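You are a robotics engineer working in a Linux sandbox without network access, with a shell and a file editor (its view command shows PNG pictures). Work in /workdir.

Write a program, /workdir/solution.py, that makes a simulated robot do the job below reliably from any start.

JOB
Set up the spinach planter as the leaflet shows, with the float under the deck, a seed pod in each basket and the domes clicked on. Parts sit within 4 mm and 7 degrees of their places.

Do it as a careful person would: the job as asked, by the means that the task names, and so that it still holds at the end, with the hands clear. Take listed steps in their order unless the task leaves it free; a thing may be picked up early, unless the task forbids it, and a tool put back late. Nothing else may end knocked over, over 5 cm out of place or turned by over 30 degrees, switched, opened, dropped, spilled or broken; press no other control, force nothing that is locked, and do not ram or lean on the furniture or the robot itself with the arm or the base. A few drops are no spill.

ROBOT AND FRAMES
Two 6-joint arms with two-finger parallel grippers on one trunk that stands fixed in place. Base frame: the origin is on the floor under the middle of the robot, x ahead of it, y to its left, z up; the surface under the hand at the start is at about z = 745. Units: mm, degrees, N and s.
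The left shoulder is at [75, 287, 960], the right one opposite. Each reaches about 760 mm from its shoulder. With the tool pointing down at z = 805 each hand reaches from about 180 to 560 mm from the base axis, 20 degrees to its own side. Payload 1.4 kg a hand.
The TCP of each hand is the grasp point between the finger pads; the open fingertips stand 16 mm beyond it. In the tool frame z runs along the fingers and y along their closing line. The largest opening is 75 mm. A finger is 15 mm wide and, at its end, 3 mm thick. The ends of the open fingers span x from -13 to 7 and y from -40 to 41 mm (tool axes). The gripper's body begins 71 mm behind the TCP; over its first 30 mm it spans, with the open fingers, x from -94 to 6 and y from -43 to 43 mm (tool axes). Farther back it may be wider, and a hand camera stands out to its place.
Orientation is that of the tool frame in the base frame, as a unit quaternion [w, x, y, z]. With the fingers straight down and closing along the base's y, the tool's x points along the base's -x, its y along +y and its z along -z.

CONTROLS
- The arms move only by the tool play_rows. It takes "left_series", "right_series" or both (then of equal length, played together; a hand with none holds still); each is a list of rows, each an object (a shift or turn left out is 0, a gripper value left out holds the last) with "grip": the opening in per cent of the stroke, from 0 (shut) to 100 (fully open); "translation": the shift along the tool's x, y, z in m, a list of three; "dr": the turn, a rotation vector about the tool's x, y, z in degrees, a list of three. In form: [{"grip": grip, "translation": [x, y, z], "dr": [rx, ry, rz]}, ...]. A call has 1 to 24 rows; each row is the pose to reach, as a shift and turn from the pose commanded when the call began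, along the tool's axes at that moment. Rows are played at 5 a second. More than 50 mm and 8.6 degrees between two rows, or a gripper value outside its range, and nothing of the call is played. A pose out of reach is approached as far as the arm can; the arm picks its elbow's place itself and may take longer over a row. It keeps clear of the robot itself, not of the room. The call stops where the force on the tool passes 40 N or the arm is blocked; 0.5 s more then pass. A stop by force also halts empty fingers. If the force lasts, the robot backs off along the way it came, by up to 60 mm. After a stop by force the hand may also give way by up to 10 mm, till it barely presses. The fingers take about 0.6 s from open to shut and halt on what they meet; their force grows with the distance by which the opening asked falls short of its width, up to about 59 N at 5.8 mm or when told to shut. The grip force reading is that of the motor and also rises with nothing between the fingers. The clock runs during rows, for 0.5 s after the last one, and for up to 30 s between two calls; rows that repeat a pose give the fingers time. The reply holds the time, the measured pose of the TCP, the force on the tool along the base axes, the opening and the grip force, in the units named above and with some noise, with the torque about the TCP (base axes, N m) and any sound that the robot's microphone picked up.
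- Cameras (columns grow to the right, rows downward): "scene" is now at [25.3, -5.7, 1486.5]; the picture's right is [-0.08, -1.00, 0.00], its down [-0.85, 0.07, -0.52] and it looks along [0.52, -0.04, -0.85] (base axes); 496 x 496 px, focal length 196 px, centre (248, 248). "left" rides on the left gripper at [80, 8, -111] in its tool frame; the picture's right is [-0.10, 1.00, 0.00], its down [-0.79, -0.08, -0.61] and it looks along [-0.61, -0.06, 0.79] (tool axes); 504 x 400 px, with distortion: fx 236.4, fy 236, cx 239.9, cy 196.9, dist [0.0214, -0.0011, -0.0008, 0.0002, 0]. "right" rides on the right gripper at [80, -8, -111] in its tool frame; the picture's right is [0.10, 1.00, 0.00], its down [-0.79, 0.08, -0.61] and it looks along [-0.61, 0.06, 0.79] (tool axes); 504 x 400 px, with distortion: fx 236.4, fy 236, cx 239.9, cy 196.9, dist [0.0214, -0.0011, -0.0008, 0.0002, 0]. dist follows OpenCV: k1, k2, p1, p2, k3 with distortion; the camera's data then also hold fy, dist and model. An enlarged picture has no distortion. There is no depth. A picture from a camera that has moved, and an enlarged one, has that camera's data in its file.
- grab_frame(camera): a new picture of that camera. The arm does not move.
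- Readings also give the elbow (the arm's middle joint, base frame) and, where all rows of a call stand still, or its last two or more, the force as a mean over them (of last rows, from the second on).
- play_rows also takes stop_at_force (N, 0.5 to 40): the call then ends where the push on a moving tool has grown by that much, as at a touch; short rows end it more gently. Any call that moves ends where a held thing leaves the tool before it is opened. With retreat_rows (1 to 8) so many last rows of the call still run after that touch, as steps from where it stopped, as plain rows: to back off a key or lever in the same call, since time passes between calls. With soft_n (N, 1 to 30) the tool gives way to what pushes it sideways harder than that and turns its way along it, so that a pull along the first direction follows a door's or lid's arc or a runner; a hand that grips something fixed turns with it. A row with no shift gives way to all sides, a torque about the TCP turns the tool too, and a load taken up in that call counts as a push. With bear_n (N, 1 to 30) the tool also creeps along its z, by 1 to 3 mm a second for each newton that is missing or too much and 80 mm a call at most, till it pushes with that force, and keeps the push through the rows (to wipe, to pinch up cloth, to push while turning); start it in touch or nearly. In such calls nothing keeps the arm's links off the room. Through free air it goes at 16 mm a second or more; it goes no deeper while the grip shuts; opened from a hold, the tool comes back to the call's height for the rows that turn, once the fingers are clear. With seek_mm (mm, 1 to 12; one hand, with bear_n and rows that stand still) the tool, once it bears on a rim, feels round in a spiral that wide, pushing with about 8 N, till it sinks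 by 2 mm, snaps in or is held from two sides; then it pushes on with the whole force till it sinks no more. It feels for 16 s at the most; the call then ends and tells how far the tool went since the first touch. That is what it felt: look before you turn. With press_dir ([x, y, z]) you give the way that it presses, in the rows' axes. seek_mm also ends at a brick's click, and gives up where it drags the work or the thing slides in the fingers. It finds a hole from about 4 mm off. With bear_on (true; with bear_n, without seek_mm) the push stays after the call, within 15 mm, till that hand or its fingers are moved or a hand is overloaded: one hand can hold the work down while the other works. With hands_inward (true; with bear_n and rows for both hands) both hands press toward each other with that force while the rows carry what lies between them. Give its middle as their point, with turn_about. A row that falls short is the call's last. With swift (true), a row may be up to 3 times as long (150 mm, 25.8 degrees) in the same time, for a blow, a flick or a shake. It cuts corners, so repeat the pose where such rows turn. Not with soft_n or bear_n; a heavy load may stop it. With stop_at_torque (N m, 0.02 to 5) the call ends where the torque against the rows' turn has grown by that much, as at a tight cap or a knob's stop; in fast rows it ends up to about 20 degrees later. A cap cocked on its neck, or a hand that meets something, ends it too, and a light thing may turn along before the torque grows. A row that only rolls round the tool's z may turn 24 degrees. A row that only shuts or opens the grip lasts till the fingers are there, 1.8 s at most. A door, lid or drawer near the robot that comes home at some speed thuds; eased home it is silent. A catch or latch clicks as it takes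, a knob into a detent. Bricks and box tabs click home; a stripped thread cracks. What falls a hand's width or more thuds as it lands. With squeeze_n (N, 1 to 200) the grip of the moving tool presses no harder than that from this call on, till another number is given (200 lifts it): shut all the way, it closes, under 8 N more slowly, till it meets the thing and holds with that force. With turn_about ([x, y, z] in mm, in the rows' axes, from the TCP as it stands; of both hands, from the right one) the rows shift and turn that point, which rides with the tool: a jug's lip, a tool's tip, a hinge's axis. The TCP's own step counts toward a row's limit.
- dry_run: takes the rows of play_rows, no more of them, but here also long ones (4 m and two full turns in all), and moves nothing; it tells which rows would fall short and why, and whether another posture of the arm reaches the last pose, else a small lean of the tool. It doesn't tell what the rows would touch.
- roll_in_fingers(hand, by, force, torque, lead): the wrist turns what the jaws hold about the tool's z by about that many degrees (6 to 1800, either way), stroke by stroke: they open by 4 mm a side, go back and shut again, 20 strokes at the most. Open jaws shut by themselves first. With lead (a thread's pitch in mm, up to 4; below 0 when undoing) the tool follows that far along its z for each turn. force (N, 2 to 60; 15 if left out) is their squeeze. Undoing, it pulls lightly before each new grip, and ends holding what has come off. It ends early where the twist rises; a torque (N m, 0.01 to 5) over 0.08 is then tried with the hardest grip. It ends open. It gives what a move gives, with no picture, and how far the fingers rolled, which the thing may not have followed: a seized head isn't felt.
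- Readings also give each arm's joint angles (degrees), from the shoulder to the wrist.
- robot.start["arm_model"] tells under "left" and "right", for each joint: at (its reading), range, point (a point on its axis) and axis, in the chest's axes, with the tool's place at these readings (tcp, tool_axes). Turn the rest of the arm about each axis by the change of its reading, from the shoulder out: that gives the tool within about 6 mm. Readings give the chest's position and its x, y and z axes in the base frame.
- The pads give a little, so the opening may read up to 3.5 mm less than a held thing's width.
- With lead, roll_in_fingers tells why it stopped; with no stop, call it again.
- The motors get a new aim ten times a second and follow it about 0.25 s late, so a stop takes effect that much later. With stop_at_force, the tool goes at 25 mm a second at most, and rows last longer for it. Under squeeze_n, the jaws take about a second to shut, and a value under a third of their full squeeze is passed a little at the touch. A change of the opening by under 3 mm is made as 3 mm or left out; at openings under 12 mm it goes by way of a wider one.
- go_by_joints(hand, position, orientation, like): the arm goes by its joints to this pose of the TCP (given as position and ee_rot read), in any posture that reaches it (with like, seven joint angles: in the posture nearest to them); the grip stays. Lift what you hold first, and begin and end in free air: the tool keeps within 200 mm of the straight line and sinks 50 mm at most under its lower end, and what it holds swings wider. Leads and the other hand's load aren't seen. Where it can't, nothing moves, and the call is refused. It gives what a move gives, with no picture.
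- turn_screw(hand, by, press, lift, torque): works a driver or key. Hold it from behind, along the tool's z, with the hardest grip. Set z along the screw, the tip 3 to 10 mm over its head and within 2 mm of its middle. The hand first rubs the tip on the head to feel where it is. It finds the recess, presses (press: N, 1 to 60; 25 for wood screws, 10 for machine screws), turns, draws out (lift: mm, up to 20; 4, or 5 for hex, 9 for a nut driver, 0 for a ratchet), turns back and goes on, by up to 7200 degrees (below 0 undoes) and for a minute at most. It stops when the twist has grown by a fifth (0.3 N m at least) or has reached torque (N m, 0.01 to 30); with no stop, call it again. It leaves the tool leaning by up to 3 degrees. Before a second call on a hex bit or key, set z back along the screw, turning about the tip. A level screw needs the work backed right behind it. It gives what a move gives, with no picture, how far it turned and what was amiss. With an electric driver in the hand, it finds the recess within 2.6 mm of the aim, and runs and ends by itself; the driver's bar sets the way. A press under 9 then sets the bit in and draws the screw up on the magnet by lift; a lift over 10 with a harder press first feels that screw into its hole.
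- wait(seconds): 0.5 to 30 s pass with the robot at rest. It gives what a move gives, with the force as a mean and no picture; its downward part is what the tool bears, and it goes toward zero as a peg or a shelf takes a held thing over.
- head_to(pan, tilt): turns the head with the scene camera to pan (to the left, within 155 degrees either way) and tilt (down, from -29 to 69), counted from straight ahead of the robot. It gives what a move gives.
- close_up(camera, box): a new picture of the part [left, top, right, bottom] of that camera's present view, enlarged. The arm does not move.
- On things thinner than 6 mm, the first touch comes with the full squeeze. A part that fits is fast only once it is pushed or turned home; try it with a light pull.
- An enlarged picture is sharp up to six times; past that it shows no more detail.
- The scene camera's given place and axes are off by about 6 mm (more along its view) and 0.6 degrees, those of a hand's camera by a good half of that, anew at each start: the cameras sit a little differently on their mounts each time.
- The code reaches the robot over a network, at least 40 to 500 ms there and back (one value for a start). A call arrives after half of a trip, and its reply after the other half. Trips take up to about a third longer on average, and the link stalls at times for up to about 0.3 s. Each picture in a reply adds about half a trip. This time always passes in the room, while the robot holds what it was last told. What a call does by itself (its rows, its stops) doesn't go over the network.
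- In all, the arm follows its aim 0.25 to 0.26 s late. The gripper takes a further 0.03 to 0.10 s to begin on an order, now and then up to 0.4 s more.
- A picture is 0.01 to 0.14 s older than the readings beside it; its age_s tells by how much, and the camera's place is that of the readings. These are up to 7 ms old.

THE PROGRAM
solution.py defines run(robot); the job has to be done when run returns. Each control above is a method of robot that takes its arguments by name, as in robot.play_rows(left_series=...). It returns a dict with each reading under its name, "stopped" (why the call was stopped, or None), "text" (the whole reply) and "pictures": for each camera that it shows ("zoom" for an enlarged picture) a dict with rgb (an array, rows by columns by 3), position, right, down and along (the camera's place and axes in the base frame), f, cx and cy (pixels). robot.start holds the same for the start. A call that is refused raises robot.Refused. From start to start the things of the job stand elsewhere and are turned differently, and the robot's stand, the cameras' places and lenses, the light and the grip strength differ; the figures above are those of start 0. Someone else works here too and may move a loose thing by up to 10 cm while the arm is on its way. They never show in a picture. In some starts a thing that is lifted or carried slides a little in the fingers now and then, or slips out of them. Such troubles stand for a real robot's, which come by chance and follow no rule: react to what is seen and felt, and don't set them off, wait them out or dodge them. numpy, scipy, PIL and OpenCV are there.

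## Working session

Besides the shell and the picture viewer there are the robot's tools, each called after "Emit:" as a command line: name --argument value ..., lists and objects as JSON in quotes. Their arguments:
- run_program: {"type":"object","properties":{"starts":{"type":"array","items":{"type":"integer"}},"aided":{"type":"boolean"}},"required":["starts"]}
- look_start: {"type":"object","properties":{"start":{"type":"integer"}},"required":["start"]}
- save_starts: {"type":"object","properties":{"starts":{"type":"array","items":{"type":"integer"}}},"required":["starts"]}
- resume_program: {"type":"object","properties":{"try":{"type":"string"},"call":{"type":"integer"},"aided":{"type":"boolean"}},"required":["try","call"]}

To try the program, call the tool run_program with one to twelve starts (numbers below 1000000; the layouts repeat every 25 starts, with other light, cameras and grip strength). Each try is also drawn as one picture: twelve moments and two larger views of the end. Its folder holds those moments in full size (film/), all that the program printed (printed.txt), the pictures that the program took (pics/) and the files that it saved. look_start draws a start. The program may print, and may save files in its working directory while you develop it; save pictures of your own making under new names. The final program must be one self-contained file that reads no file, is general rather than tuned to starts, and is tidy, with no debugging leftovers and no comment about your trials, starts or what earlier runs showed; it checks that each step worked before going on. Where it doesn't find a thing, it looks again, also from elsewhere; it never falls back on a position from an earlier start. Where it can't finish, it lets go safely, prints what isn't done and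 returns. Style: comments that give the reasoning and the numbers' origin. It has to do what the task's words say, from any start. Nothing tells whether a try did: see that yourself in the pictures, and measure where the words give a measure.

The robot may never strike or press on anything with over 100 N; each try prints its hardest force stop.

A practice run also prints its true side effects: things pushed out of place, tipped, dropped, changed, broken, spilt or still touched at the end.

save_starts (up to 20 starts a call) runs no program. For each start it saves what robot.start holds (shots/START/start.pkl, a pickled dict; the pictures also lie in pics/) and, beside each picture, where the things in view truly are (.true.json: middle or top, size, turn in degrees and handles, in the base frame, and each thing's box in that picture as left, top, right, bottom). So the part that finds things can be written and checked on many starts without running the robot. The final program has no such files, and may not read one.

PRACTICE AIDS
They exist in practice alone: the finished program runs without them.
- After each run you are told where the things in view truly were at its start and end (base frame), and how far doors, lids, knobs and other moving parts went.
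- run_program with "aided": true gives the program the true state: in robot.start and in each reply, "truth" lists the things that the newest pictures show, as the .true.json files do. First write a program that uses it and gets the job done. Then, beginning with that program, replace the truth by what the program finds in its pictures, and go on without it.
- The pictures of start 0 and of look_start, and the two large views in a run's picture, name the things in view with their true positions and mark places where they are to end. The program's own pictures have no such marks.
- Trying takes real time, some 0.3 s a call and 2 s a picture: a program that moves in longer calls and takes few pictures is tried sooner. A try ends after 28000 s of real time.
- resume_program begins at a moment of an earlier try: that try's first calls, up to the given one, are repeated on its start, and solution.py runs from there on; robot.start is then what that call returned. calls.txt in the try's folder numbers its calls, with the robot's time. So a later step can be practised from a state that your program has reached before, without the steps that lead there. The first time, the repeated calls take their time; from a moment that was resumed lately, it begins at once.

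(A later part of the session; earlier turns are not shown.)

```bash
cd /workdir && cat src/30_shapes.py src/60_plan.py
```

```text
# ---------------------------------------------------------------------------
# The parts. Sizes were measured in enlarged pictures. Each part's frame has its origin in the
# middle of its underside and z up as it ends; the long parts run along y, the float's end at -y.
# ---------------------------------------------------------------------------
BENCH_Z, BOARD_Z = 745.0, 757.0  # the bench, and the 12 mm board on which the kit is laid out
BOARD_HALF = vec(160, 380)
TANK_HEIGHT, SOCKET_Y, FLOAT_Y = 70.0, 164.5, -115.0
HOLES_Y = (107.5, 51.3, -5.0, -61.3)
DECK_THICKNESS = 16.0
PAD = vec(-2, 0, 8)  # the middle of the fingertips' faces in the tool frame, 9 mm from their ends
TIP = vec(4, 0, 17)  # their corner that touches when they lean

# A way to hold a part: the tool's pose in the part's frame, the width between the fingers, and
# how much worse it is than the best way.
Grasp = namedtuple("Grasp", "pose width cost")


def grasp_at(point, R, width, cost, pad=PAD):
    return Grasp(pose(point - R @ pad, R), width, cost)


def facing(rows, eye):
    """Which edge samples have their outward side turned to the eye."""
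    return ((eye - rows[:, :3]) * rows[:, 6:9]).sum(1) > 0


def cone(profile, y=0.0):
    return Solid(np.vstack([circle((0, y, z), r, ANY, n=12)[:, :3] for r, z in profile]))


def grid_of_balls(xs, ys, zs, radius):
    return np.array([(x, y, z, radius) for x in xs for y in ys for z in zs], float)


def long_grasps(middle, raised, width, thickness):
    """Grasps across a long part, `raised` above its middle. Far off, the hand has to roll about the
    part's length to reach it; the part then stays level, held by two opposite edges."""
    grasps = []
    for yaw, lean, y, roll in product((-90, 90), range(-35, 41, 5), (0, -25, 25), (0, 7, 13, 19, 25)):
        R = turn(Y * -roll)
        grasps.append(grasp_at(middle + R @ vec(0, y, raised), R @ tool_axes(yaw, lean),
                               width * R[0, 0] + thickness * R[2, 0], abs(lean) / 30 + abs(y) / 20 + roll / 4))
    return grasps


class Shape:
    grain = 0.6  # mm: finer detail, such as a bevel, is not in the outlines


class Tank(Shape):
    name, middle = "tank", vec(0, 0, 35)
    solids = [box((-42, 42), (-152, 152), (0, 69.5))] + [cone([(12, 0), (12, 69.5)], y) for y in (-SOCKET_Y, SOCKET_Y)]
    walls = solids[1:] + [box(xs, ys, (0, 69.5)) for s in (-1, 1) for xs, ys in
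                          (((s * 30, s * 42), (-152, 152)), ((-42, 42), (s * 142, s * 152)))]

    def outline(self, eye):
        rows = [rectangle(42, 152, TANK_HEIGHT, WHITE), rectangle(30, 142.4, TANK_HEIGHT, WHITE, -1)]
        for s in (-1, 1):
            rim = circle((0, s * SOCKET_Y, TANK_HEIGHT), 12.5, WHITE, n=20)
            rows += [rim[abs(rim[:, 1]) > 156], circle((0, s * SOCKET_Y, TANK_HEIGHT), 8.5, WHITE, -1, n=16)]
            if s * eye[0] > 52:
                rows.append(line((s * 42, -148, 0), (s * 42, 148, 0), -Z, WHITE, 10))
        return np.vstack(rows)


class Deck(Shape):
    name, mass, squeeze, middle, spins = "deck", 0.10, 200, vec(0, 0, 8), (0,)
    height, ends = DECK_THICKNESS, np.array([141 * Y, -141 * Y])
    solids = [box((-28.5, 28.5), (-141, 141), (0, 15.5))]
    balls = grid_of_balls((-20.5, 0, 20.5), np.linspace(-133, 133, 22), (8,), 8)
    grasps = long_grasps(middle, 8, 57, 16)  # the fingertips take the upper half, as the lower goes into the tank

    def outline(self, eye):
        top = rectangle(28.7, 141, DECK_THICKNESS, GREEN)
        rows = [top[~facing(top, eye)]]
        for s in (-1, 1):
            if s * eye[0] > 28.5:
                rows.append(line((s * 28.7, -139, 0), (s * 28.7, 139, 0), -Z, GREEN, 8))
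            if s * eye[1] > 141:
                rows.append(line((-26, s * 141, 0), (26, s * 141, 0), -Z, GREEN, 4))
        # A hole's far wall is green too, but darker: so brightness counts as well there.
        rows += [circle((0, y, DECK_THICKNESS), 17.5, GREEN / 2 + 0.6, -1) for y in HOLES_Y]
        return np.vstack(rows + [circle((0, FLOAT_Y, DECK_THICKNESS), 6.5, GREEN / 2 + 0.6, -1, n=12)])


class Bar(Shape):
    name, mass, squeeze, middle, spins = "light bar", 0.15, 200, vec(0, 0, 29), (0,)
    height, ends = 38.0, np.array([SOCKET_Y * Y, -SOCKET_Y * Y])
    solids = [box((-24, 24), (-180, 180), (20, 38))] + [cone([(12, 0), (12, 20)], y) for y in (-SOCKET_Y, SOCKET_Y)]
    balls = np.vstack([grid_of_balls((-15, 0, 15), np.linspace(-171, 171, 26), (29,), 9),
                       grid_of_balls((0,), (-SOCKET_Y, SOCKET_Y), (12,), 12)])
    grasps = long_grasps(middle, -3, 48, 18)

    def outline(self, eye):
        """The green stripe, and the silhouette of the body: a box with its edges rounded by 4 mm."""
        rows = [rectangle(3, 140, 38, GREEN, trim=1)] if eye[2] > 60 else []
        half, eye = vec(20, 176, 5), eye - self.middle
        for along, (i, j) in enumerate(((1, 2), (2, 0), (0, 1))):
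            for a, b in ((-1, -1), (-1, 1), (1, -1), (1, 1)):
                if (a * eye[i] > half[i] + 4) != (b * eye[j] > half[j] + 4):
                    at = (a * np.eye(3)[i] + b * np.eye(3)[j]) * half
                    end = half * np.eye(3)[along]
                    out = unit(np.cross(end, at - eye))
                    out *= np.sign(out @ (at / half))
                    at = at + 4 * out + self.middle
                    rows.append(line(at - end, at + end, out, WHITE, 8 if along == 1 else 4))
        return np.vstack(rows)


class Holder(Shape):
    """The wooden block in which the posts come."""
    name, middle, holes = "holder", vec(0, 0, 20), (pose((0, -37, 0)), pose((0, 37, 0)))
    solids = [box((-20, 20), (-65, 65), (0, 39.5))]

    def outline(self, eye):
        top = rectangle(20, 65, 40, ANY)
        foot = top[facing(top, eye)]
        foot[:, 2], foot[:, 6:9] = 0, -Z
        return np.vstack([top, foot])


class Lathe(Shape):
    """A round part: a profile of (radius, height) from the bottom up, and the tone of each stretch.

    hulls are profiles of convex pieces that enclose it. holds lists where on its axis the fingers
    may take it, as (height, width, cost). rings are circles on an end face, seen from that end only.
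    """
    mass, spins, ends = 0.0, range(0, 360, 15), np.zeros((1, 3))

    def __init__(self, name, profile, tones, hulls, holds, centre, squeeze, rings=()):
        self.name, self.rings, self.squeeze, self.middle = name, rings, squeeze, centre * Z
        self.r, self.z = np.array(profile, float).T
        self.tones = np.broadcast_to(tones, (len(profile) - 1, 3))
        self.height, self.radius = self.z[-1], self.r.max()
        self.solids = [cone(hull) for hull in hulls]
        levels = np.union1d(self.z, np.arange(0, self.height, 5))
        self.skin = np.vstack([circle((0, 0, z), np.interp(z, self.z, self.r), ANY, n=24)[:, :3] for z in levels])
        self.balls = np.vstack([self.ring_of_balls(z) for z in np.linspace(4, self.height - 4, int(self.height / 7))])
        self.grasps = [grasp_at(height * Z, tool_axes(0, lean), width, cost + (pad - 8) / 3, PAD + (pad - 8) * Z)
                       for height, width, cost in holds for lean in range(-180, 180, 10) for pad in (8, 11)]
        self.circles = [np.vstack([circle((0, 0, z), r, self.tones[min(i, len(self.tones) - 1)],
                                          n=max(12, int(2.4 * r))) for i, (r, z) in enumerate(profile)])]

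    def ring_of_balls(self, z):
        r = np.interp(z, self.z, self.r)
        centres = circle((0, 0, z), r - 6, ANY, n=8)[:, :3] if r > 9 else [z * Z]
        return np.column_stack([centres, np.full(len(centres), 6 if r > 9 else r)])

    def outline(self, eye):
        """The silhouette: of the profile's circles and of the lines where the sight grazes its cones."""
        rows, far, towards = list(self.circles), max(np.hypot(eye[0], eye[1]), 1e-6), np.arctan2(eye[1], eye[0])
        for r0, z0, r1, z1, tone in zip(self.r, self.z, self.r[1:], self.z[1:], self.tones):
            slope = (r1 - r0) / max(z1 - z0, 1e-6)
            c = (r0 + slope * (eye[2] - z0)) / far
            if z1 - z0 > 3 and abs(c) < 1:
                for a in (towards - np.arccos(c), towards + np.arccos(c)):
                    out = vec(np.cos(a), np.sin(a), 0)
                    rows.append(line(r0 * out + z0 * Z, r1 * out + z1 * Z, out, tone, max(2.5, (z1 - z0) / 24)))
        rows = np.vstack(rows)
        across = np.cross(rows[:, :3] - eye, rows[:, 3:6])
        across *= 0.25 / np.maximum(np.linalg.norm(across, axis=1, keepdims=True), 1e-9)
        ahead, behind = self.covers(eye, rows[:, :3] + across), self.covers(eye, rows[:, :3] - across)
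        rows[:, 6:9] = np.where(ahead[:, None], -across, across) * 4
        rows = [rows[ahead != behind]]
        for z, radius, tone, side, up in self.rings:
            if (eye[2] - z) * up > 0.4 * far:
                rows.append(circle((0, 0, z), radius, tone, side, n=max(8, int(1.6 * radius)), weight=0.7))
        return np.vstack(rows)

    def covers(self, eye, points):
        """Which of the sight lines through these points pass through the part."""
        d = points - eye
        d[:, 2] = np.where(abs(d[:, 2]) < 1e-3, 1e-3, d[:, 2])
        rate = d[:, :2] / d[:, 2:]
        foot = eye[:2] - rate * eye[2]
        slope = np.diff(self.r) / np.maximum(np.diff(self.z), 1e-6)
        r0 = self.r[:-1] - slope * self.z[:-1]
        # Along a sight line, (distance from the axis)^2 - radius^2 is a parabola in the height.
        a = (rate ** 2).sum(1, keepdims=True) - slope ** 2
        b = (rate * foot).sum(1, keepdims=True) - slope * r0
        c = (foot ** 2).sum(1, keepdims=True) - r0 ** 2
        lowest = np.clip(-b / np.where(abs(a) < 1e-12, 1e-12, a), self.z[:-1], self.z[1:])
        return np.any([(a * z + 2 * b) * z + c < 0 for z in (lowest, self.z[:-1], self.z[1:])], axis=(0, 2))


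class Group(Shape):
    """Shapes that are fixed to each other, each with its pose in the group's frame, and solids that hide them."""

    def __init__(self, members, hiding=()):
        self.members = members
        self.pieces = [placed(shape, T) for shape, T in members] + [list(hiding)]

    def outline(self, eye):
        out = []
        for i, (shape, T) in enumerate(self.members):
            rows = shape.outline(apply(inv(T), eye)).copy()
            rows[:, :3] = apply(T, rows[:, :3])
            rows[:, 3:6], rows[:, 6:9] = rows[:, 3:6] @ T[:3, :3].T, rows[:, 6:9] @ T[:3, :3].T
            for solid in sum(self.pieces[:i] + self.pieces[i + 1:], []):
                rows = rows[~solid.hides(eye, rows[:, :3])]
            out.append(rows)
        return np.vstack(out)


def placed(shape, T):
    return [solid.at(T) for solid in shape.solids]


class Thing:
    def __init__(self, shape, T):
        self.shape, self.pose, self.solids, self.middle = shape, T, placed(shape, T), apply(T, shape.middle)

    @property
    def points(self):
        return np.vstack([solid.points for solid in self.solids])


TANK, DECK, BAR, HOLDER = Tank(), Deck(), Bar(), Holder()
BASKET = Lathe("basket", [(11.7, 0), (17.2, 39.9), (22, 40), (22, 49.3), (18.2, 49.4), (18.2, 55)], DARK,
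               hulls=[[(11.7, 0), (17.2, 40)], [(22, 40), (22, 49.3), (18.2, 55)]],
               holds=[(47, 44, 0)], centre=36, squeeze=30, rings=[(55, 15.5, vec(0.6, 0.6, 0.6), -1, 1)])
POD = Lathe("pod", [(8.2, 0), (9, 3), (12.9, 40.5), (12.9, 62)], DARK,
            hulls=[[(9, 0), (13, 39), (13, 62)]], holds=[(54, 26, 0), (44, 26, 2), (28, 24, 4)], centre=35, squeeze=20,
            rings=[(61.3, 2, vec(0.5, 0.5, 0), 1, 1)])
DOME = Lathe("dome", [(20.3, 0), (21.2, 17), (21, 23.5), (18.3, 29.5), (7, 33.5)], PALE,
             hulls=[[(22, 0), (22, 23), (18.3, 29.5), (7, 34)]], holds=[(17, 44, 0), (13, 44, 1), (9, 44, 2)],
             centre=16, squeeze=15, rings=[(0, 20.3, PALE, -1, -1), (0, 22.5, PALE, 1, -1)])
DOME.grain = 1.4  # its clear wall shows as two outlines, 1.7 mm apart, which have to merge
FLOAT = Lathe("float", [(12, 0), (15, 3), (15, 22), (12, 25), (4.5, 25.1), (4.5, 90.5), (3, 94)],
              [WHITE] * 4 + [RED] * 2, hulls=[[(15, 0), (15, 25)], [(4.5, 25), (4.5, 94)]],
              holds=[(76, 9, 0), (13, 30, 2)], centre=22, squeeze=30)
POST = Lathe("post", [(7, 0), (7, 200)], ANY, hulls=[[(7, 0), (7, 200)]],
             holds=[(115, 14, 0), (145, 14, 1), (180, 14, 2)], centre=100, squeeze=200)

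# ---------------------------------------------------------------------------
# The hand, in the tool frame, as measured in side views. A finger is a triangle that tapers
# from 102 x 25 mm at the body to 11 x 3 mm at its end.
# ---------------------------------------------------------------------------
FINGER_Z = (-62, -50, -40, -22, -10, 17)
FINGER_BACK, FINGER_THICKNESS = (-96, -80, -61, -41, -30, -5), (25, 21, 18, 12, 8, 3)


def finger_balls():
    balls, z = [], 15.0
    while z > -66:
        back, half = np.interp(z, FINGER_Z, FINGER_BACK), np.interp(z, FINGER_Z, FINGER_THICKNESS) / 2
        r = max(half, 2.0)
        balls += [(x, r, z, r) for x in np.linspace(back + r, 6 - r, int((6 - back) / max(1.8 * r, 5)) + 1)]
        z -= max(1.5 * r, 4.5)
    return np.array(balls)


FINGER = finger_balls()
PALM = np.vstack([grid_of_balls((-82, -57, -31, -7), (-33, -11, 11, 33), (-80,), 16),  # the fingers' rails
                  grid_of_balls((-44,), (0,), (-115, -140, -165), 33), [(-88, 0, -102, 17)],  # the motors
                  grid_of_balls(range(0, 75, 12), (0,), (-122,), 12), [(88, 0, -120, 21)]])  # camera and stalk
HAND_BACK = [box((-104, -8), (-36, 36), (-200, -100)), box((-8, 108), (-24, 24), (-142, -100))]


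@lru_cache
def hand_balls(opening):
    finger = FINGER + (0, opening / 2, 0, 0)
    return np.vstack([finger, finger * (1, -1, 1, 1), PALM])


def hand_solids(opening):
    """The fingers and the palm, a little too large, for what they hide."""
    fingers = [Solid([(x, s * (opening / 2 + y), z + 1) for z, back, thick in zip(FINGER_Z, FINGER_BACK, FINGER_THICKNESS)
                      for x in (back - 1, 7.5) for y in (-1.2, thick + 1.5)]) for s in (-1, 1)]
    return fingers + [box((-96, 9), (-65, 65), (-100, -60))]


def balls_at(T, balls):
    return np.column_stack([apply(T, balls[:, :3]), balls[:, 3]])


# ---------------------------------------------------------------------------
# Choosing grasps and routes
# ---------------------------------------------------------------------------
STANDOFF = 70.0  # from this far back the hand camera sees a part past the fingers
HOVER = 12.0     # how far above its first gate a part comes in
PARK = {hand: vec(85 * SIDE[hand], -12, 100, 80, 0, 0) for hand in HANDS}  # out of the scene camera's sight
TRUNK = [box((-150, 90), (-90, 90), (0, 1600))] + [cone([(60, 0), (60, 990)]).at(pose(BASE[h] * (1, 1, 0))) for h in HANDS]

# A place in the planter: its pose in the tank's frame, the poses above it at which the part is
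# lined up on its way in, by how much it may be off sideways there, and from how high it may be let go.
Seat = namedtuple("Seat", "shape pose gates play drops")
Stance = namedtuple("Stance", "cost tool opening")
NOWHERE = Stance(np.inf, None, None)


def strain(q):
    """A cost for postures near the end of a joint's range or with a nearly straight elbow."""
    free = slack(q)
    return np.where(free < 2, np.inf, np.maximum(10 - free, 0) / 5 + np.maximum(40 - np.nan_to_num(q[..., 2]), 0) / 20)


@lru_cache
def grasps_of(shape):
    """The grasps at which only the pads touch the part, on the way in as well."""
    room = Room(shape.solids)
    return [g for g in shape.grasps if all(room.gaps(balls_at(backed(g.pose, back), hand_balls(g.width + more))).min() > 0.5
                                           for back, more in ((0, 3), (15, 10), (35, 10)))]


class Stances:
    """Where an arm can have its tool to hold a part at pose T: by grasp, and by the part's symmetries.

    Reach is worked out for all at once and gives a lower bound of the cost; room only when asked.
    `ways` lists (height above T, play of each open finger, cost), the best first.
    """

    def __init__(self, arm, shape, T, grasps, room, rise, ways):
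        self.arm, self.grasps, self.room, self.ways, self.known = arm, grasps, room, ways, {}
        poses = np.array([pose(R=turn(Z * spin)) for spin in shape.spins])
        self.tools = tools = T @ poses @ np.array([g.pose for g in grasps])[:, None]
        q = arm.roughly(np.array([tools, backed(tools, STANDOFF), shifted(tools, rise * Z)]))
        lean, tilt = np.arccos(np.clip(-tools[..., 2, 2], -1, 1)), abs(tools[..., 2, 1])
        way = np.nan_to_num(abs(q[1] - arm.q).max(-1))
        self.bounds = strain(q).max(0) + 1.5 * lean + 3 * tilt + way / 150

    def best(self, i):
        if i not in self.known:
            best = NOWHERE
            for k in np.argsort(self.bounds[i]):
                if self.bounds[i, k] >= best.cost:
                    break
                for height, play, cost in self.ways:
                    tool, opening = shifted(self.tools[i, k], height * Z), min(round(self.grasps[i].width + 2 * play), 75)
                    cost += self.bounds[i, k]
                    if cost < best.cost:
                        best = min(best, Stance(cost + self.crowding(tool, opening, self.grasps[i].width), tool, opening),
                                   key=lambda stance: stance.cost)
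            self.known[i] = best
        return self.known[i]

    def crowding(self, tool, opening, width):
        """A cost for what comes near the hand, open or shut, and near its way there."""
        balls = [self.arm.balls(self.arm.roughly(tool), opening, False), balls_at(tool, hand_balls(round(width)))]
        gaps = self.room.gaps(np.vstack(balls))
        if gaps.min() < 1.5:
            return np.inf
        way = self.room.gaps(np.vstack([balls_at(backed(tool, back), hand_balls(opening)) for back in (15, 35, STANDOFF)]))
        gaps = np.minimum(gaps, way - 1)
        return np.inf if gaps.min() < 1.5 else float((np.maximum(9 - gaps, 0) ** 2).sum() / 20)


def rise_of(thing, room):
    """How far a part has to be lifted to come clear of all that is round it."""
    balls = balls_at(thing.pose, thing.shape.balls)
    return next((up for up in (20, 35, 50, 65) if room.gaps(balls + (0, 0, up, 0)).min() > 8), 80)


def picking(arm, thing, grasps, room):
    ways = (0, 10, 0), (0, 7, 0.7), (0, 4.5, 2)
    return Stances(arm, thing.shape, thing.pose, grasps, room, rise_of(thing, room), ways)


def placing(arm, seat, tank, grasps, room):
    ways = [(drop, play, drop / 5 + cost) for drop in seat.drops for play, cost in ((8, 0), (4, 1))]
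    return Stances(arm, seat.shape, tank @ seat.pose, grasps, room, seat.gates[0][2, 3] - seat.pose[2, 3] + HOVER, ways)


def best_grasp(pick, place, limit=np.inf):
    """The cheapest grasp that suits both ends, as (cost, index), if there is one under the limit."""
    own = np.array([g.cost for g in pick.grasps])
    bounds, best = own + pick.bounds.min(1) + place.bounds.min(1), (limit, None)
    for i in np.argsort(bounds):
        if bounds[i] >= best[0]:
            break
        cost = own[i] + place.best(i).cost
        if cost + pick.bounds[i].min() < best[0] and cost + pick.best(i).cost < best[0]:
            best = (cost + pick.best(i).cost, i)
    return best


def apart(a, b):
    """The distance between two sets of balls."""
    return float((cdist(a[:, :3], b[:, :3]) - a[:, 3:] - b[:, 3]).min())


def second_grasps(first, place):
    """How the other hand can take a part from grasp `first` and seat it: (cost, grasp), the best first."""
    giver = np.vstack([balls_at(backed(first.pose, back), hand_balls(round(first.width + more)))
                       for back, more in ((0, 0), (0, 14), (25, 14))])
    own, found = np.array([g.cost for g in place.grasps]), []
    for i in np.argsort(own + place.bounds.min(1))[:40]:
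        grasp = place.grasps[i]
        for spin in range(0, 360, 15) if np.isfinite(place.best(i).cost) else ():
            T = pose(R=turn(Z * spin)) @ grasp.pose
            free = min(apart(giver, balls_at(backed(T, back), hand_balls(grasp.width + more)))
                       for back, more in ((0, 0), (0, 18), (25, 18)))
            if free > 3:
                found.append((own[i] + place.best(i).cost + max(12 - free, 0) / 2, grasp._replace(pose=T)))
    return sorted(found, key=lambda f: f[0])


def meeting(giver, taker, grasps, room, spot):
    """The tool poses near a spot at which one hand can take what the other holds, by one of these grasps."""
    axes = np.array([turn(Z * yaw) @ turn(Y * -lean) @ tool_axes(roll) for yaw, lean, roll in
                     product(range(-120, 121, 15), range(30, 121, 15), range(-180, 180, 20))])
    offsets = np.array(list(product((-60, 0), (-60, 0, 60), (0, 50))))
    gives = np.tile(np.eye(4), (len(offsets), len(axes), 1, 1))
    gives[..., :3, :3], gives[..., :3, 3] = axes, spot + offsets[:, None]
    costs = strain(giver.roughly(np.array([gives, backed(gives, 50)]))).max(0) + np.linalg.norm(offsets, axis=1)[:, None] / 60
    gives, costs, best = gives[np.isfinite(costs)], costs[np.isfinite(costs)], (np.inf,)
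    costs = costs + abs(giver.roughly(gives)[:, 3:]).max(1) / 60
    for own, grasp in grasps[:12]:
        takes = gives @ giver.held.pose @ grasp.pose
        q = taker.roughly(np.array([takes, backed(takes, STANDOFF)]))
        total = own + costs + strain(q).max(0) + np.nan_to_num(abs(q[0, :, 3:]).max(1)) / 60
        for k in np.argsort(total)[:60]:
            if total[k] >= best[0]:
                break
            a, b = giver.balls(giver.roughly(gives[k]), 75), taker.balls(q[0, k], 75)
            if room.gaps(np.vstack([a, b])).min() > 25 and apart(giver.link_balls(giver.roughly(gives[k])), b) > 20 \
                    and apart(taker.link_balls(q[0, k]), a) > 20:
                best = total[k], gives[k], grasp
    if len(best) == 1:
        raise Trouble(f"no place for the hands to pass the {giver.held.shape.name}")
    return best[1:]


def route(arm, goal, opening, room, margin):
    """Corners in joint space from where the arm is to `goal`, `margin` mm clear of the room if it can.

    The ways are straight, have either end raised and drawn in, or make a random detour; the shortest is
    tried first. Less clearance counts as extra length.
    """
    def gap_at(q):
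        return room.gaps(arm.balls(q, opening)).min()

    def raised(q):
        T = forward(arm.hand, q)
        inward = unit((BASE[arm.hand] - T[:3, 3]) * (1, 1, 0))
        moves = ((30, 0), (70, 15), (120, 40), (180, 90), (20, 90), (80, 170), (220, 170))
        found = inverse(arm.hand, np.array([shifted(T, up * Z + back * inward) for up, back in moves]))
        return [q] + [np.clip(f, LOWEST + 3, HIGHEST - 3) for f in found if not np.isnan(f).any()]

    def clear(corners, margin):
        path = arm.paced(corners, 15)
        need = np.minimum(ends[0] + 2 * np.arange(len(path)), ends[1] + 2 * np.arange(len(path))[::-1]) - 2
        order = np.argsort(np.arange(len(path)) % 5, kind="stable")  # coarse first, to fail early
        return all(gap_at(path[i]) >= min(need[i], margin) for i in order)

    start, random = arm.angles, np.random.default_rng(0)
    ends = gap_at(start), gap_at(goal)
    ways = [[start, a, b, goal] for a in raised(start) for b in raised(goal)]
    for k in random.integers(len(ways), size=150):
        _, a, b, _ = ways[k]
        via = (a + b) / 2 + random.normal((0, -10, 5, 0, 0, 0), (10, 12, 15, 20, 20, 20))
        ways.append([start, a, np.clip(via, LOWEST + 5, HIGHEST - 5), b, goal])
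    lengths = [abs(np.diff(way, axis=0)).sum(0) @ vec(3, 3, 2, 1, 1, 0.3) + 100 * len(way) for way in ways]
    choices = [(length + extra, share, way) for length, way in zip(lengths, ways)
               for share, extra in ((1, 0), (0.6, 150), (0.25, 2000))]
    for _, share, way in sorted(choices, key=lambda choice: choice[0]):
        if clear(way, share * margin):
            return way
    raise Trouble(f"no clear route for the {arm.hand} arm")
```

```bash
cd /workdir && cat src/40_arm.py dev/harness.py
```

```text
# ---------------------------------------------------------------------------
# One arm: where its hand truly is, and how to bring it somewhere
# ---------------------------------------------------------------------------
FRICTION = vec(0.30, 0.65, 0.50, 0.38, 0.45, 0.42)  # degrees by which each joint stops short of its aim
BACKLASH = 0.15  # degrees by which the arm trails the base motor; gravity takes up the other joints' play
LEAD = FRICTION + vec(BACKLASH, 0, 0, 0, 0, 0)
STIFFNESS = np.radians(vec(80, 80, 80, 10, 10, 10))  # N m per degree between aim and angle, from force readings
# Rough link masses (frame, centre, kg); they only give the shape of the sag, whose size is fitted.
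MASSES = ((1, (0, 0, 132), 1.47), (2, (-50, 0, 125), 1.0), (3, (0, 0, 40), 0.47), (4, (0, 0, 20), 0.4),
          (5, (5, 0, 70), 0.7))
# The errors that are fitted at each start, as (usual value, spread): six joint offsets, the base's
# shift and tilt, the camera's shift and tilt on its mount, and the give of joints 2 to 5 per N m.
ERRORS = np.array([(0, 0.8), (0.6, 0.6), (0, 0.6), (0, 3), (0, 2), (0, 3),
                   (0, 15), (0, 12), (3, 5), (0, 0.3), (-0.7, 0.3), (0, 0.6),
                   (0, 4), (0, 4), (0, 4), (0, 0.35), (0, 0.35), (0, 0.35),
                   (0.03, 0.015), (0.005, 0.015), (0.3, 0.15), (0.5, 0.3)])
UNMODELLED = np.diag(vec(0.4, 0.4, 0.4, 0.05, 0.05, 0.05) ** 2)  # what that model leaves, mm and degrees
# The links as rows of balls: (frame, from, to, radius).
LINKS = ((1, (0, 0, 150), (0, 0, 264), 50), (2, (-60, 0, 30), (-60, 0, 245), 42), (3, (0, 0, 37), (0, 0, 74), 40))


class Trouble(Exception):
    """A step did not work; the message says what was seen or felt."""


def jacobian(hand, q):
    """Tool shift (mm) and turn (rad) per radian of each joint, and gravity's torque on each (N m)."""
    frames = links(hand, q)
    axes = np.array([f[:3, k] for f, k in zip(frames, (2, 1, 1, 1, 0, 2))])
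    origins = np.array([f[:3, 3] for f in frames[:6]])
    torque = np.zeros(6)
    for k, centre, mass in MASSES:
        arm = apply(frames[k], centre) - origins[:k + 1]
        torque[:k + 1] += 9.81e-3 * mass * (axes[:k + 1, 1] * arm[:, 0] - axes[:k + 1, 0] * arm[:, 1])
    return np.vstack([np.cross(axes, frames[6][:3, 3] - origins).T, axes.T]), torque


def take(robot, camera, whole, points, margin):
    """A camera's whole picture, or an enlarged one of the part that shows these points."""
    if points is None:
        return View(robot.grab_frame(camera=camera)["pictures"][camera])
    pixels = np.clip(whole.project(points), 0, whole.size)
    low, high = pixels.min(0) - margin, pixels.max(0) + margin
    size = whole.size * np.clip(((high - low) / whole.size).max(), 1 / 6, 0.98)  # sharp up to six times
    low = np.clip((low + high - size) / 2, 0, whole.size - size)
    reply = robot.close_up(camera=camera, box=[int(v) for v in np.r_[low, low + size]])
    return View(reply["pictures"]["zoom"])


class Arm:
    def __init__(self, robot, hand):
        self.robot, self.hand = robot, hand
        self.whole = View(robot.start["pictures"][hand])
        self.mount = inv(tool_of(robot.start, hand)) @ self.whole.given
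        self.forget()
        self.held, self.held_doubt = None, None             # a Thing and its covariance, in the tool frame
        self.clicks = 0                                     # how many were heard while this arm moved
        self.q = inverse(hand, tool_of(robot.start, hand))  # the motors' angles, as read
        self.aim, self.aim_known = self.q.copy(), True      # and as last commanded
        self.load = np.zeros(6)                             # the share of the aim that bears a force
        self.base_angle = self.q[0]                         # the arm's side of the base joint's play
        self.read(robot.start)

    # -- the true pose ------------------------------------------------------
    def forget(self):
        self.errors, self.covariance, self.sightings = ERRORS[:, 0].copy(), np.diag(ERRORS[:, 1] ** 2), []

    def footing(self, errors):
        base = pose(BASE[self.hand])
        return nudged(base, errors[6:12]) @ inv(base)

    @staticmethod
    def sag(errors, torque):
        return np.r_[0, errors[18:22], 0] * torque + vec(0, 0, 0, 0.09, 0.09, 0) * np.tanh(torque / 0.05)

    def model(self, q, errors=None, torque=None):
        e = self.errors if errors is None else errors
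        torque = jacobian(self.hand, q)[1] if torque is None else torque
        return self.footing(e) @ forward(self.hand, q + e[:6] + self.sag(e, torque))

    def camera(self, q, errors=None, torque=None):
        e = self.errors if errors is None else errors
        return self.model(q, e, torque) @ nudged(self.mount, e[12:18])

    @property
    def angles(self):
        return np.r_[self.base_angle, self.q[1:]]

    @property
    def tool(self):
        return self.model(self.angles)

    def roughly(self, T):
        """The joint angles for one tool pose or many, but for the sag of about half a degree."""
        return inverse(self.hand, inv(self.footing(self.errors)) @ T) - self.errors[:6]

    def solve(self, T):
        """The joint angles that truly bring the tool to T."""
        q = self.roughly(T)
        if slack(q) < 0:
            raise Trouble(f"the {self.hand} hand cannot reach {T[:3, 3].round()}")
        return q - self.sag(self.errors, jacobian(self.hand, q)[1])

    def read(self, reply):
        self.reply, self.opening = reply, reply[self.hand + "_gripper_width"]
        self.clicks += any(word in str(reply.get("heard")) for word in ("snap", "click"))
        self.moved_to(tool_of(reply, self.hand))

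    def moved_to(self, T):
        q = inverse(self.hand, T)
        self.q = self.q if np.isnan(q).any() else q
        self.base_angle = float(np.clip(self.base_angle, self.q[0] - BACKLASH, self.q[0] + BACKLASH))

    def frames(self, q):
        return self.footing(self.errors) @ np.array(links(self.hand, q + self.errors[:6]))

    def link_balls(self, q):
        frames = self.frames(q)
        return np.vstack([balls_at(frames[k], np.linspace((*a, r), (*b, r), 5)) for k, a, b, r in LINKS])

    def balls(self, q, opening, loaded=True):
        """The room that the arm, its hand and what it holds take up at these joint angles."""
        tool = self.frames(q)[6]
        held = [balls_at(tool @ self.held.pose, self.held.shape.balls)] if loaded and self.held else []
        return np.vstack([self.link_balls(q), balls_at(tool, hand_balls(round(opening)))] + held)

    def solids(self):
        """The arm and its hand as solids."""
        frames, hand = self.frames(self.angles), hand_solids(self.opening) + HAND_BACK
        solids = [box((a[0] - r, a[0] + r), (-r, r), (a[2] - r, b[2] + r)).at(frames[k]) for k, a, b, r in LINKS]
        return solids + [solid.at(self.tool) for solid in hand]

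    def burden(self):
        return placed(self.held.shape, self.tool @ self.held.pose) if self.held else []

    # -- the hand camera and the calibration --------------------------------
    def look(self, points=None, margin=25):
        """A picture from the hand camera; enlarged round the given base-frame points, if any."""
        self.whole.pose = self.camera(self.angles)
        view = take(self.robot, self.hand, self.whole, points, margin)
        self.moved_to(view.given @ inv(self.mount))
        view.pose, view.angles = self.camera(self.angles), self.angles
        view.fingers = [s.at(self.tool) for s in hand_solids(self.opening)]
        return view

    def learn(self, view, fit, truth):
        """Refit the arm's errors, given that a thing that stands at `truth` appeared at fit.pose."""
        weight = fit.seen @ np.linalg.inv(np.eye(6) + UNMODELLED @ fit.seen)
        self.sightings.append((view.angles, view.pose, fit.pose, truth, weight))
        for _ in range(2):
            H = np.diag(ERRORS[:, 1] ** -2.0)
            g = H @ (ERRORS[:, 0] - self.errors)
            for q, assumed, seen, true, weight in self.sightings:
                J, expected = self.sensitivity(q, assumed, true)
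                miss = gap(expected, seen)
                weight = weight / (1 + miss @ weight @ miss / 400 * (len(self.sightings) > 4))
                H, g = H + J.T @ weight @ J, g + J.T @ weight @ miss
            self.covariance = np.linalg.inv(H)
            self.errors = self.errors + self.covariance @ g

    def sensitivity(self, q, assumed, true):
        """How a thing's apparent pose changes with each error, and that apparent pose."""
        torque = jacobian(self.hand, q)[1]
        appears = [assumed @ inv(self.camera(q, self.errors + d, torque)) @ true
                   for d in np.vstack([np.zeros(len(ERRORS)), 0.01 * np.eye(len(ERRORS))])]
        return np.column_stack([gap(appears[0], T) for T in appears[1:]]) / 0.01, appears[0]

    def doubt(self, q, T):
        """The covariance of the apparent pose of a thing at T, seen from joint angles q."""
        J = self.sensitivity(q, self.camera(q), T)[0]
        return J @ self.covariance @ J.T + UNMODELLED

    # -- moving -------------------------------------------------------------
    def play(self, aims, grip=None):
        """Play joint aims as rows, five a second; a step that is too long for one row gets several."""
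        rows = [self.aim]
        for q in aims:
            step = gap(forward(self.hand, rows[-1]), forward(self.hand, q))
            rows += list(np.linspace(rows[-1], q, 2 + int(max(norm(step[:3]) / 47, norm(step[3:]) / 8)))[1:])
        for first in range(1, len(rows), 24):
            start, series, motor = inv(forward(self.hand, self.aim)), [], self.q[0]
            for self.aim in rows[first:first + 24]:
                D = start @ forward(self.hand, self.aim)
                series.append({"translation": (D[:3, 3] / 1000).tolist(), "dr": rotvec(D).tolist()})
                if grip is not None:
                    series[-1]["grip"] = float(np.clip(grip / 0.75, 0, 100))
                motor = np.clip(motor, self.aim[0] - FRICTION[0], self.aim[0] + FRICTION[0])
                self.base_angle = np.clip(self.base_angle, motor - BACKLASH, motor + BACKLASH)
            self.send(series)

    def send(self, series, **options):
        try:
            self.read(self.robot.play_rows(**{self.hand + "_series": series}, **options))
            stopped = self.reply["stopped"]
        except self.robot.Refused as refusal:
            stopped = str(refusal)
        if self.held and self.opening < min(g.width for g in self.held.shape.grasps) / 2 or "left the tool" in str(stopped):
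            self.held, stopped = None, "the part slipped out of the fingers"
        if stopped:
            self.aim, self.aim_known, self.load = self.q.copy(), False, np.zeros(6)
            raise Trouble(f"{self.hand} arm: {stopped}")

    def take_aim(self):
        """Rows count from the commanded pose, which a stop leaves unknown; an absolute move sets it anew."""
        T = forward(self.hand, self.q)
        x, y, z, w = Rotation.from_matrix(T[:3, :3]).as_quat().tolist()
        self.aim, self.aim_known, self.load = self.q.copy(), True, np.zeros(6)
        try:
            self.read(self.robot.go_by_joints(hand=self.hand, position=T[:3, 3].tolist(), orientation=[w, x, y, z],
                                              like=self.reply[self.hand + "_joint angles"]))
        except self.robot.Refused:
            self.aim_known = False

    def leverage(self, q, point):
        """The shift (mm) and turn (degrees) of a point in the tool frame, per degree of each joint."""
        J = jacobian(self.hand, q)[0]
        return np.vstack([np.radians(J[:3] + np.cross(J[3:].T, forward(self.hand, q)[:3, :3] @ point).T), J[3:]])

    def bearing(self, q, push):
        """What the soft joints' aim needs on top, to carry the load or to push down with the fingertips."""
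        point, weight = (self.held.middle, 9.81 * self.held.shape.mass) if self.held else (TIP, 0)
        return np.degrees(self.leverage(q, point)[2]) / 1000 * (weight - push) / STIFFNESS

    def follow(self, path, grip=None, push=0.0, rest=1, extra=0.0):
        """Bring the joints along a path, each aimed ahead of its motion by what friction costs it."""
        aims, at, way = [], self.angles, np.clip((self.aim - self.load - self.angles) / LEAD, -1, 1)
        for q, force in zip(path, np.broadcast_to(push, len(path))):
            moving = abs(q - at) > 0.1
            way, at = np.where(moving, np.sign(q - at), way), np.where(moving, q, at)
            self.load = self.bearing(q, force)
            aims.append(at + way * (LEAD + extra * moving) + self.load)
        self.play(aims + aims[-1:] * rest, grip)

    def paced(self, corners, speed):
        """Rows along straight lines in joint space, easing in and out; speed in mm a row."""
        corners = np.array(corners)
        fine = np.vstack([np.linspace(a, b, 2 + int(abs(b - a).max() / 8)) for a, b in zip(corners, corners[1:])])
        tools = np.array([forward(self.hand, q)[:3, 3] for q in fine])
        # A row may turn by 8.6 degrees and shift by 50 mm, so a degree counts as 6 mm.
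        steps = np.maximum(np.linalg.norm(np.diff(tools, axis=0), axis=1), 6 * abs(np.diff(fine, axis=0)).max(1))
        length = np.r_[0, np.cumsum(steps)]
        n = int(length[-1] / speed) + 2
        rate = np.minimum(1.0, np.minimum(np.arange(n) + 1, n - np.arange(n)) / 2)
        at = np.cumsum(rate) / rate.sum() * length[-1]
        return list(np.column_stack([np.interp(at, length, fine[:, j]) for j in range(6)]))

    def straight(self, A, B, speed):
        """The joint path that takes the tool straight from A to B, slowing down at the end."""
        step = gap(A, B)
        n = int(max(norm(step[:3]), 3 * norm(step[3:])) / speed) + 1
        return [self.solve(nudged(A, step * s)) for s in np.r_[np.arange(1, n), n - 0.4, n] / n]

    def glide(self, *poses, speed=12.0, **options):
        poses = (self.tool,) + poses
        self.follow(sum((self.straight(A, B, speed) for A, B in zip(poses, poses[1:])), []), **options)

    def settle(self, T, point, tolerance, tries=6):
        """Nudge joints till a point of the tool frame is where T has it, within six tolerances.

        A joint sticks till it jumps by a quarter of a degree, and lands to 0.17 degrees. So as few
        as will do are moved, and one that has stuck is aimed farther ahead the next time.
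        """
        extra = np.zeros(6)
        for _ in range(tries):
            miss = gap(self.tool @ pose(point), T @ pose(point)) / tolerance
            if norm(miss) < 1:
                return
            J, options, before = self.leverage(self.q, point) / tolerance[:, None], [], self.angles
            for joints in (list(c) for n in range(1, 7) for c in combinations(range(6), n)):
                step = np.zeros(6)
                step[joints] = np.linalg.solve(J[:, joints].T @ J[:, joints] + 0.05 * np.eye(len(joints)), J[:, joints].T @ miss)
                step = np.sign(step) * np.maximum(abs(step), 0.25)
                options.append((norm(miss - J @ step) ** 2 + (0.17 * norm(J[:, joints])) ** 2, step))
            step = min(options, key=lambda option: option[0])[1]
            self.follow([before + step], rest=0, extra=extra)
            extra = np.where((step != 0) & (abs(self.angles - before) < 0.08), extra + 0.15, 0.0)
            note("settle", miss * tolerance, step, self.angles - before)  # dev

    def grip(self, opening, **options):
        """Move the fingers. The aims first go back to where the joints are, or these would creep meanwhile."""
        self.load = self.bearing(self.q, 0)
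        self.play([self.q + self.load])
        for _ in range(3):
            self.send([{"grip": float(np.clip(opening / 0.75, 0, 100))}], **options)
            force = self.reply[self.hand + "_gripper_force"]
            note("fingers", opening, self.opening, force)  # dev
            if abs(self.opening - opening) < 2 or force > 0.5 * min(options.get("squeeze_n", 40), 40):
                return

# ---- development only: log every call for replay ----
import pickle as _pk, traceback as _tb, time as _time
np.set_printoptions(precision=1, suppress=True, linewidth=220)
_NAMES = {'net basket': 'basket', 'spinach seed pod': 'pod', 'grow dome': 'dome', 'water float': 'float', 'lamp post': 'post',
          'planter deck': 'deck', 'grow light bar': 'light bar', 'planter tank': 'tank'}
_D = {}
_SH = {s.name: s for s in (DECK, BAR, BASKET, POD, DOME, FLOAT, POST)}
def _pack(r):
    r = dict(r)
    r['pictures'] = {c: dict(p, rgb=cv2.imencode('.png', p['rgb'], [cv2.IMWRITE_PNG_COMPRESSION, 1])[1]) for c, p in r.get('pictures', {}).items()}
    return r
class _Logged:
    def __init__(s, robot):
        s._r = robot; s.start = robot.start; s.Refused = robot.Refused
        if _STATE: s.start = dict(robot.start, pictures={h: robot.grab_frame(camera=h)['pictures'][h] for h in HANDS})
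        s._f = open('log.pkl', 'wb'); _pk.dump(('start', {}, _pack(robot.start)), s._f); s.n = 0; s.truth = robot.start.get('truth'); s.last = None
    def __getattr__(s, name):
        f = getattr(s._r, name)
        def call(**k):
            s.n += 1
            try: r = f(**k)
            except s.Refused as e:
                _pk.dump((name, k, {'refused': str(e)}), s._f); s._f.flush(); note('REFUSED', name, e); raise
            _pk.dump((name, k, _pack(r)), s._f); s._f.flush()
            s.truth = r.get('truth', s.truth)
            if r.get('heard') or r.get('stopped'): note('HEARD', r.get('heard'), r.get('stopped'))
            for a in _D['job'].arms.values() if s.truth and 'M' in _D else ():
                if a.held and name == 'play_rows':
                    q = inverse(a.hand, tool_of(r, a.hand)); T = a.model(q); t, c = _nearest(a.held.shape, T @ a.held.pose)
                    if t:
                        now = np.r_[apply(inv(T) @ _D['M'], t['centre'])]
                        if s.last is not None and s.last[0] is a and s.last[2] == s.n - 1 and norm(now - s.last[1]) > 2.2: note('SLIDE', a.held.shape.name, now - s.last[1], t['centre'], t['tilt'])
                        s.last = a, now, s.n
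                elif a.held and s.last: s.last = s.last[0], s.last[1], s.n
            return r
        return call
def note(*a):
    _D['out'].write('[%d] %s\n' % (_D['R'].n, ' '.join(str(x) for x in a).replace('array', ''))); _D['out'].flush()
def keep(tag, view, shape, T, arm=None):
    sc = _D.get('scene')
    _pk.dump(dict(n=_D['R'].n, tag=tag, pose=view.pose, shape=shape.name, T=T, tool=arm and arm.tool, opening=arm and arm.opening, M=_D.get('M'),
                  blockers=[(s.points, s.planes) for s in view.blockers], fingers=[(s.points, s.planes) for s in view.fingers], tank=sc and sc.tank, board=sc and hasattr(sc, 'board') and sc.board.pose,
                  held=arm and arm.held and arm.held.pose, doubt=arm and arm.held_doubt, fitted=sc and [(t.shape.name, t.pose) for t in sc.fitted]), _D['keep']); _D['keep'].flush()
def _truths(name):
    return [t for t in _D['R'].truth or [] if _NAMES.get(t['name'], t['name']) == name or name in t['name']]
def dev_frame(sc):
    _D['scene'] = sc
    d = _truths('deck')
    if d: _D['true_tank'] = pose(vec(d[0]['centre'][0] - 100, d[0]['centre'][1], 757)); _D['M'] = sc.tank @ inv(_D['true_tank'])
def _nearest(shape, T):
    c = apply(T, (0, 0, {TANK: 35}.get(shape) or shape.height / 2))
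    ts = _truths(shape.name)
    if not ts or 'M' not in _D: return None, c
    return min(ts, key=lambda t: norm(apply(_D['M'], t['centre']) - c)), c
def off_truth(shape, T):
    t, c = _nearest(shape, T)
    head = '%s@%s t%.0f' % (shape.name, c.round(), angle(T[:3, 2], Z))
    return head if t is None else head + ' ERR %s t%s' % (c - apply(_D['M'], t['centre']), t.get('tilt'))
def in_tank(shape, T):
    t, c = _nearest(shape, T)
    return None if t is None else (apply(inv(_D['scene'].tank) @ _D['M'], t['centre']), t.get('tilt'), t.get('yaw'))
def dev_seated(shape, T):
    t, c = _nearest(shape, T)
    if t is None: return True
    d = c - apply(_D['M'], t['centre'])
    return norm(d[:2]) < 4 and abs(d[2]) < (4 if shape is not BAR else 12) and t['tilt'] < 7
def dev_after(job, k, seat): pass
_STATE = None
_ONLY = None
def dev_skip(job, k, seat):
    if _STATE and k < _D['k']: return True
    if _ONLY and not _ONLY(job, k, seat): return True
    sc = job.scene; th = lambda t: (t.shape.name, t.pose)
    st = dict(k=k, n=_D['R'].n + _D.get('n0', 0), tank=sc.tank, loose=[th(t) for t in sc.loose], fitted=[th(t) for t in sc.fitted], holder=sc.holder.pose, board=sc.board.pose,
              clutter=[s.points for s in sc.clutter], M=_D.get('M'), true_tank=_D.get('true_tank'), correction=sc.head.correction, wanted=[s.name for s in sc.wanted],
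              last_seen={s.name: T for s, T in sc.last_seen.items()},
              arms={h: {n: getattr(a, n) for n in ('errors', 'covariance', 'aim', 'load', 'base_angle', 'mount', 'q')} for h, a in job.arms.items()})
    _pk.dump(st, open('state%02d.pkl' % k, 'wb'))
    note('=====', k, seat.shape.name, 'cpu', round(_time.process_time()))
def dev_start(job):
    _D['job'] = job
    if not _STATE: return False
    import base64
    st = _pk.loads(base64.b64decode(_STATE)); S = _SH
    sc = job.scene = Scene.__new__(Scene)
    _D.update(scene=sc, k=st['k'], n0=st['n'] + 2, true_tank=st['true_tank'])
    if st['M'] is not None: _D['M'] = st['M']
    sc.tank = st['tank']; sc.loose = [Thing(S[n], T) for n, T in st['loose']]; sc.fitted = [Thing(S[n], T) for n, T in st['fitted']]
    sc.holder = Thing(HOLDER, st['holder']); sc.clutter = [Solid(p) for p in st['clutter']]
    sc.wanted = [S[n] for n in st['wanted']]; sc.last_seen = {S[n]: T for n, T in st['last_seen'].items()}
    sc.board = Board.__new__(Board); sc.board.pose = st['board']
    sc.board.solids = [box((0, 2000), (-2000, 2000), (0, BENCH_Z)), box(*zip(-BOARD_HALF, BOARD_HALF), (-20, 0)).at(sc.board.pose)]
    sc.head = Head.__new__(Head); sc.head.robot = job.robot; sc.head.correction = st['correction']
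    sc.head.whole = View(job.robot.grab_frame(camera='scene')['pictures']['scene']); sc.head.whole.pose = st['correction'] @ sc.head.whole.given
    for h, a in job.arms.items(): a.__dict__.update(st['arms'][h])
    return True
_run = run
def run(robot):
    import builtins
    _D.update(out=open('out.txt', 'w'), keep=open('keep.pkl', 'wb'), R=_Logged(robot)); lines = []
    def _print(*a):
        lines.append(' '.join(str(x) for x in a)); note('PRINT', lines[-1])
    globals()['print'] = _print
    try: _run(_D['R'])
    except Exception: _print(_tb.format_exc()[-500:])
    builtins.print('\n'.join(lines)[-600:])
```

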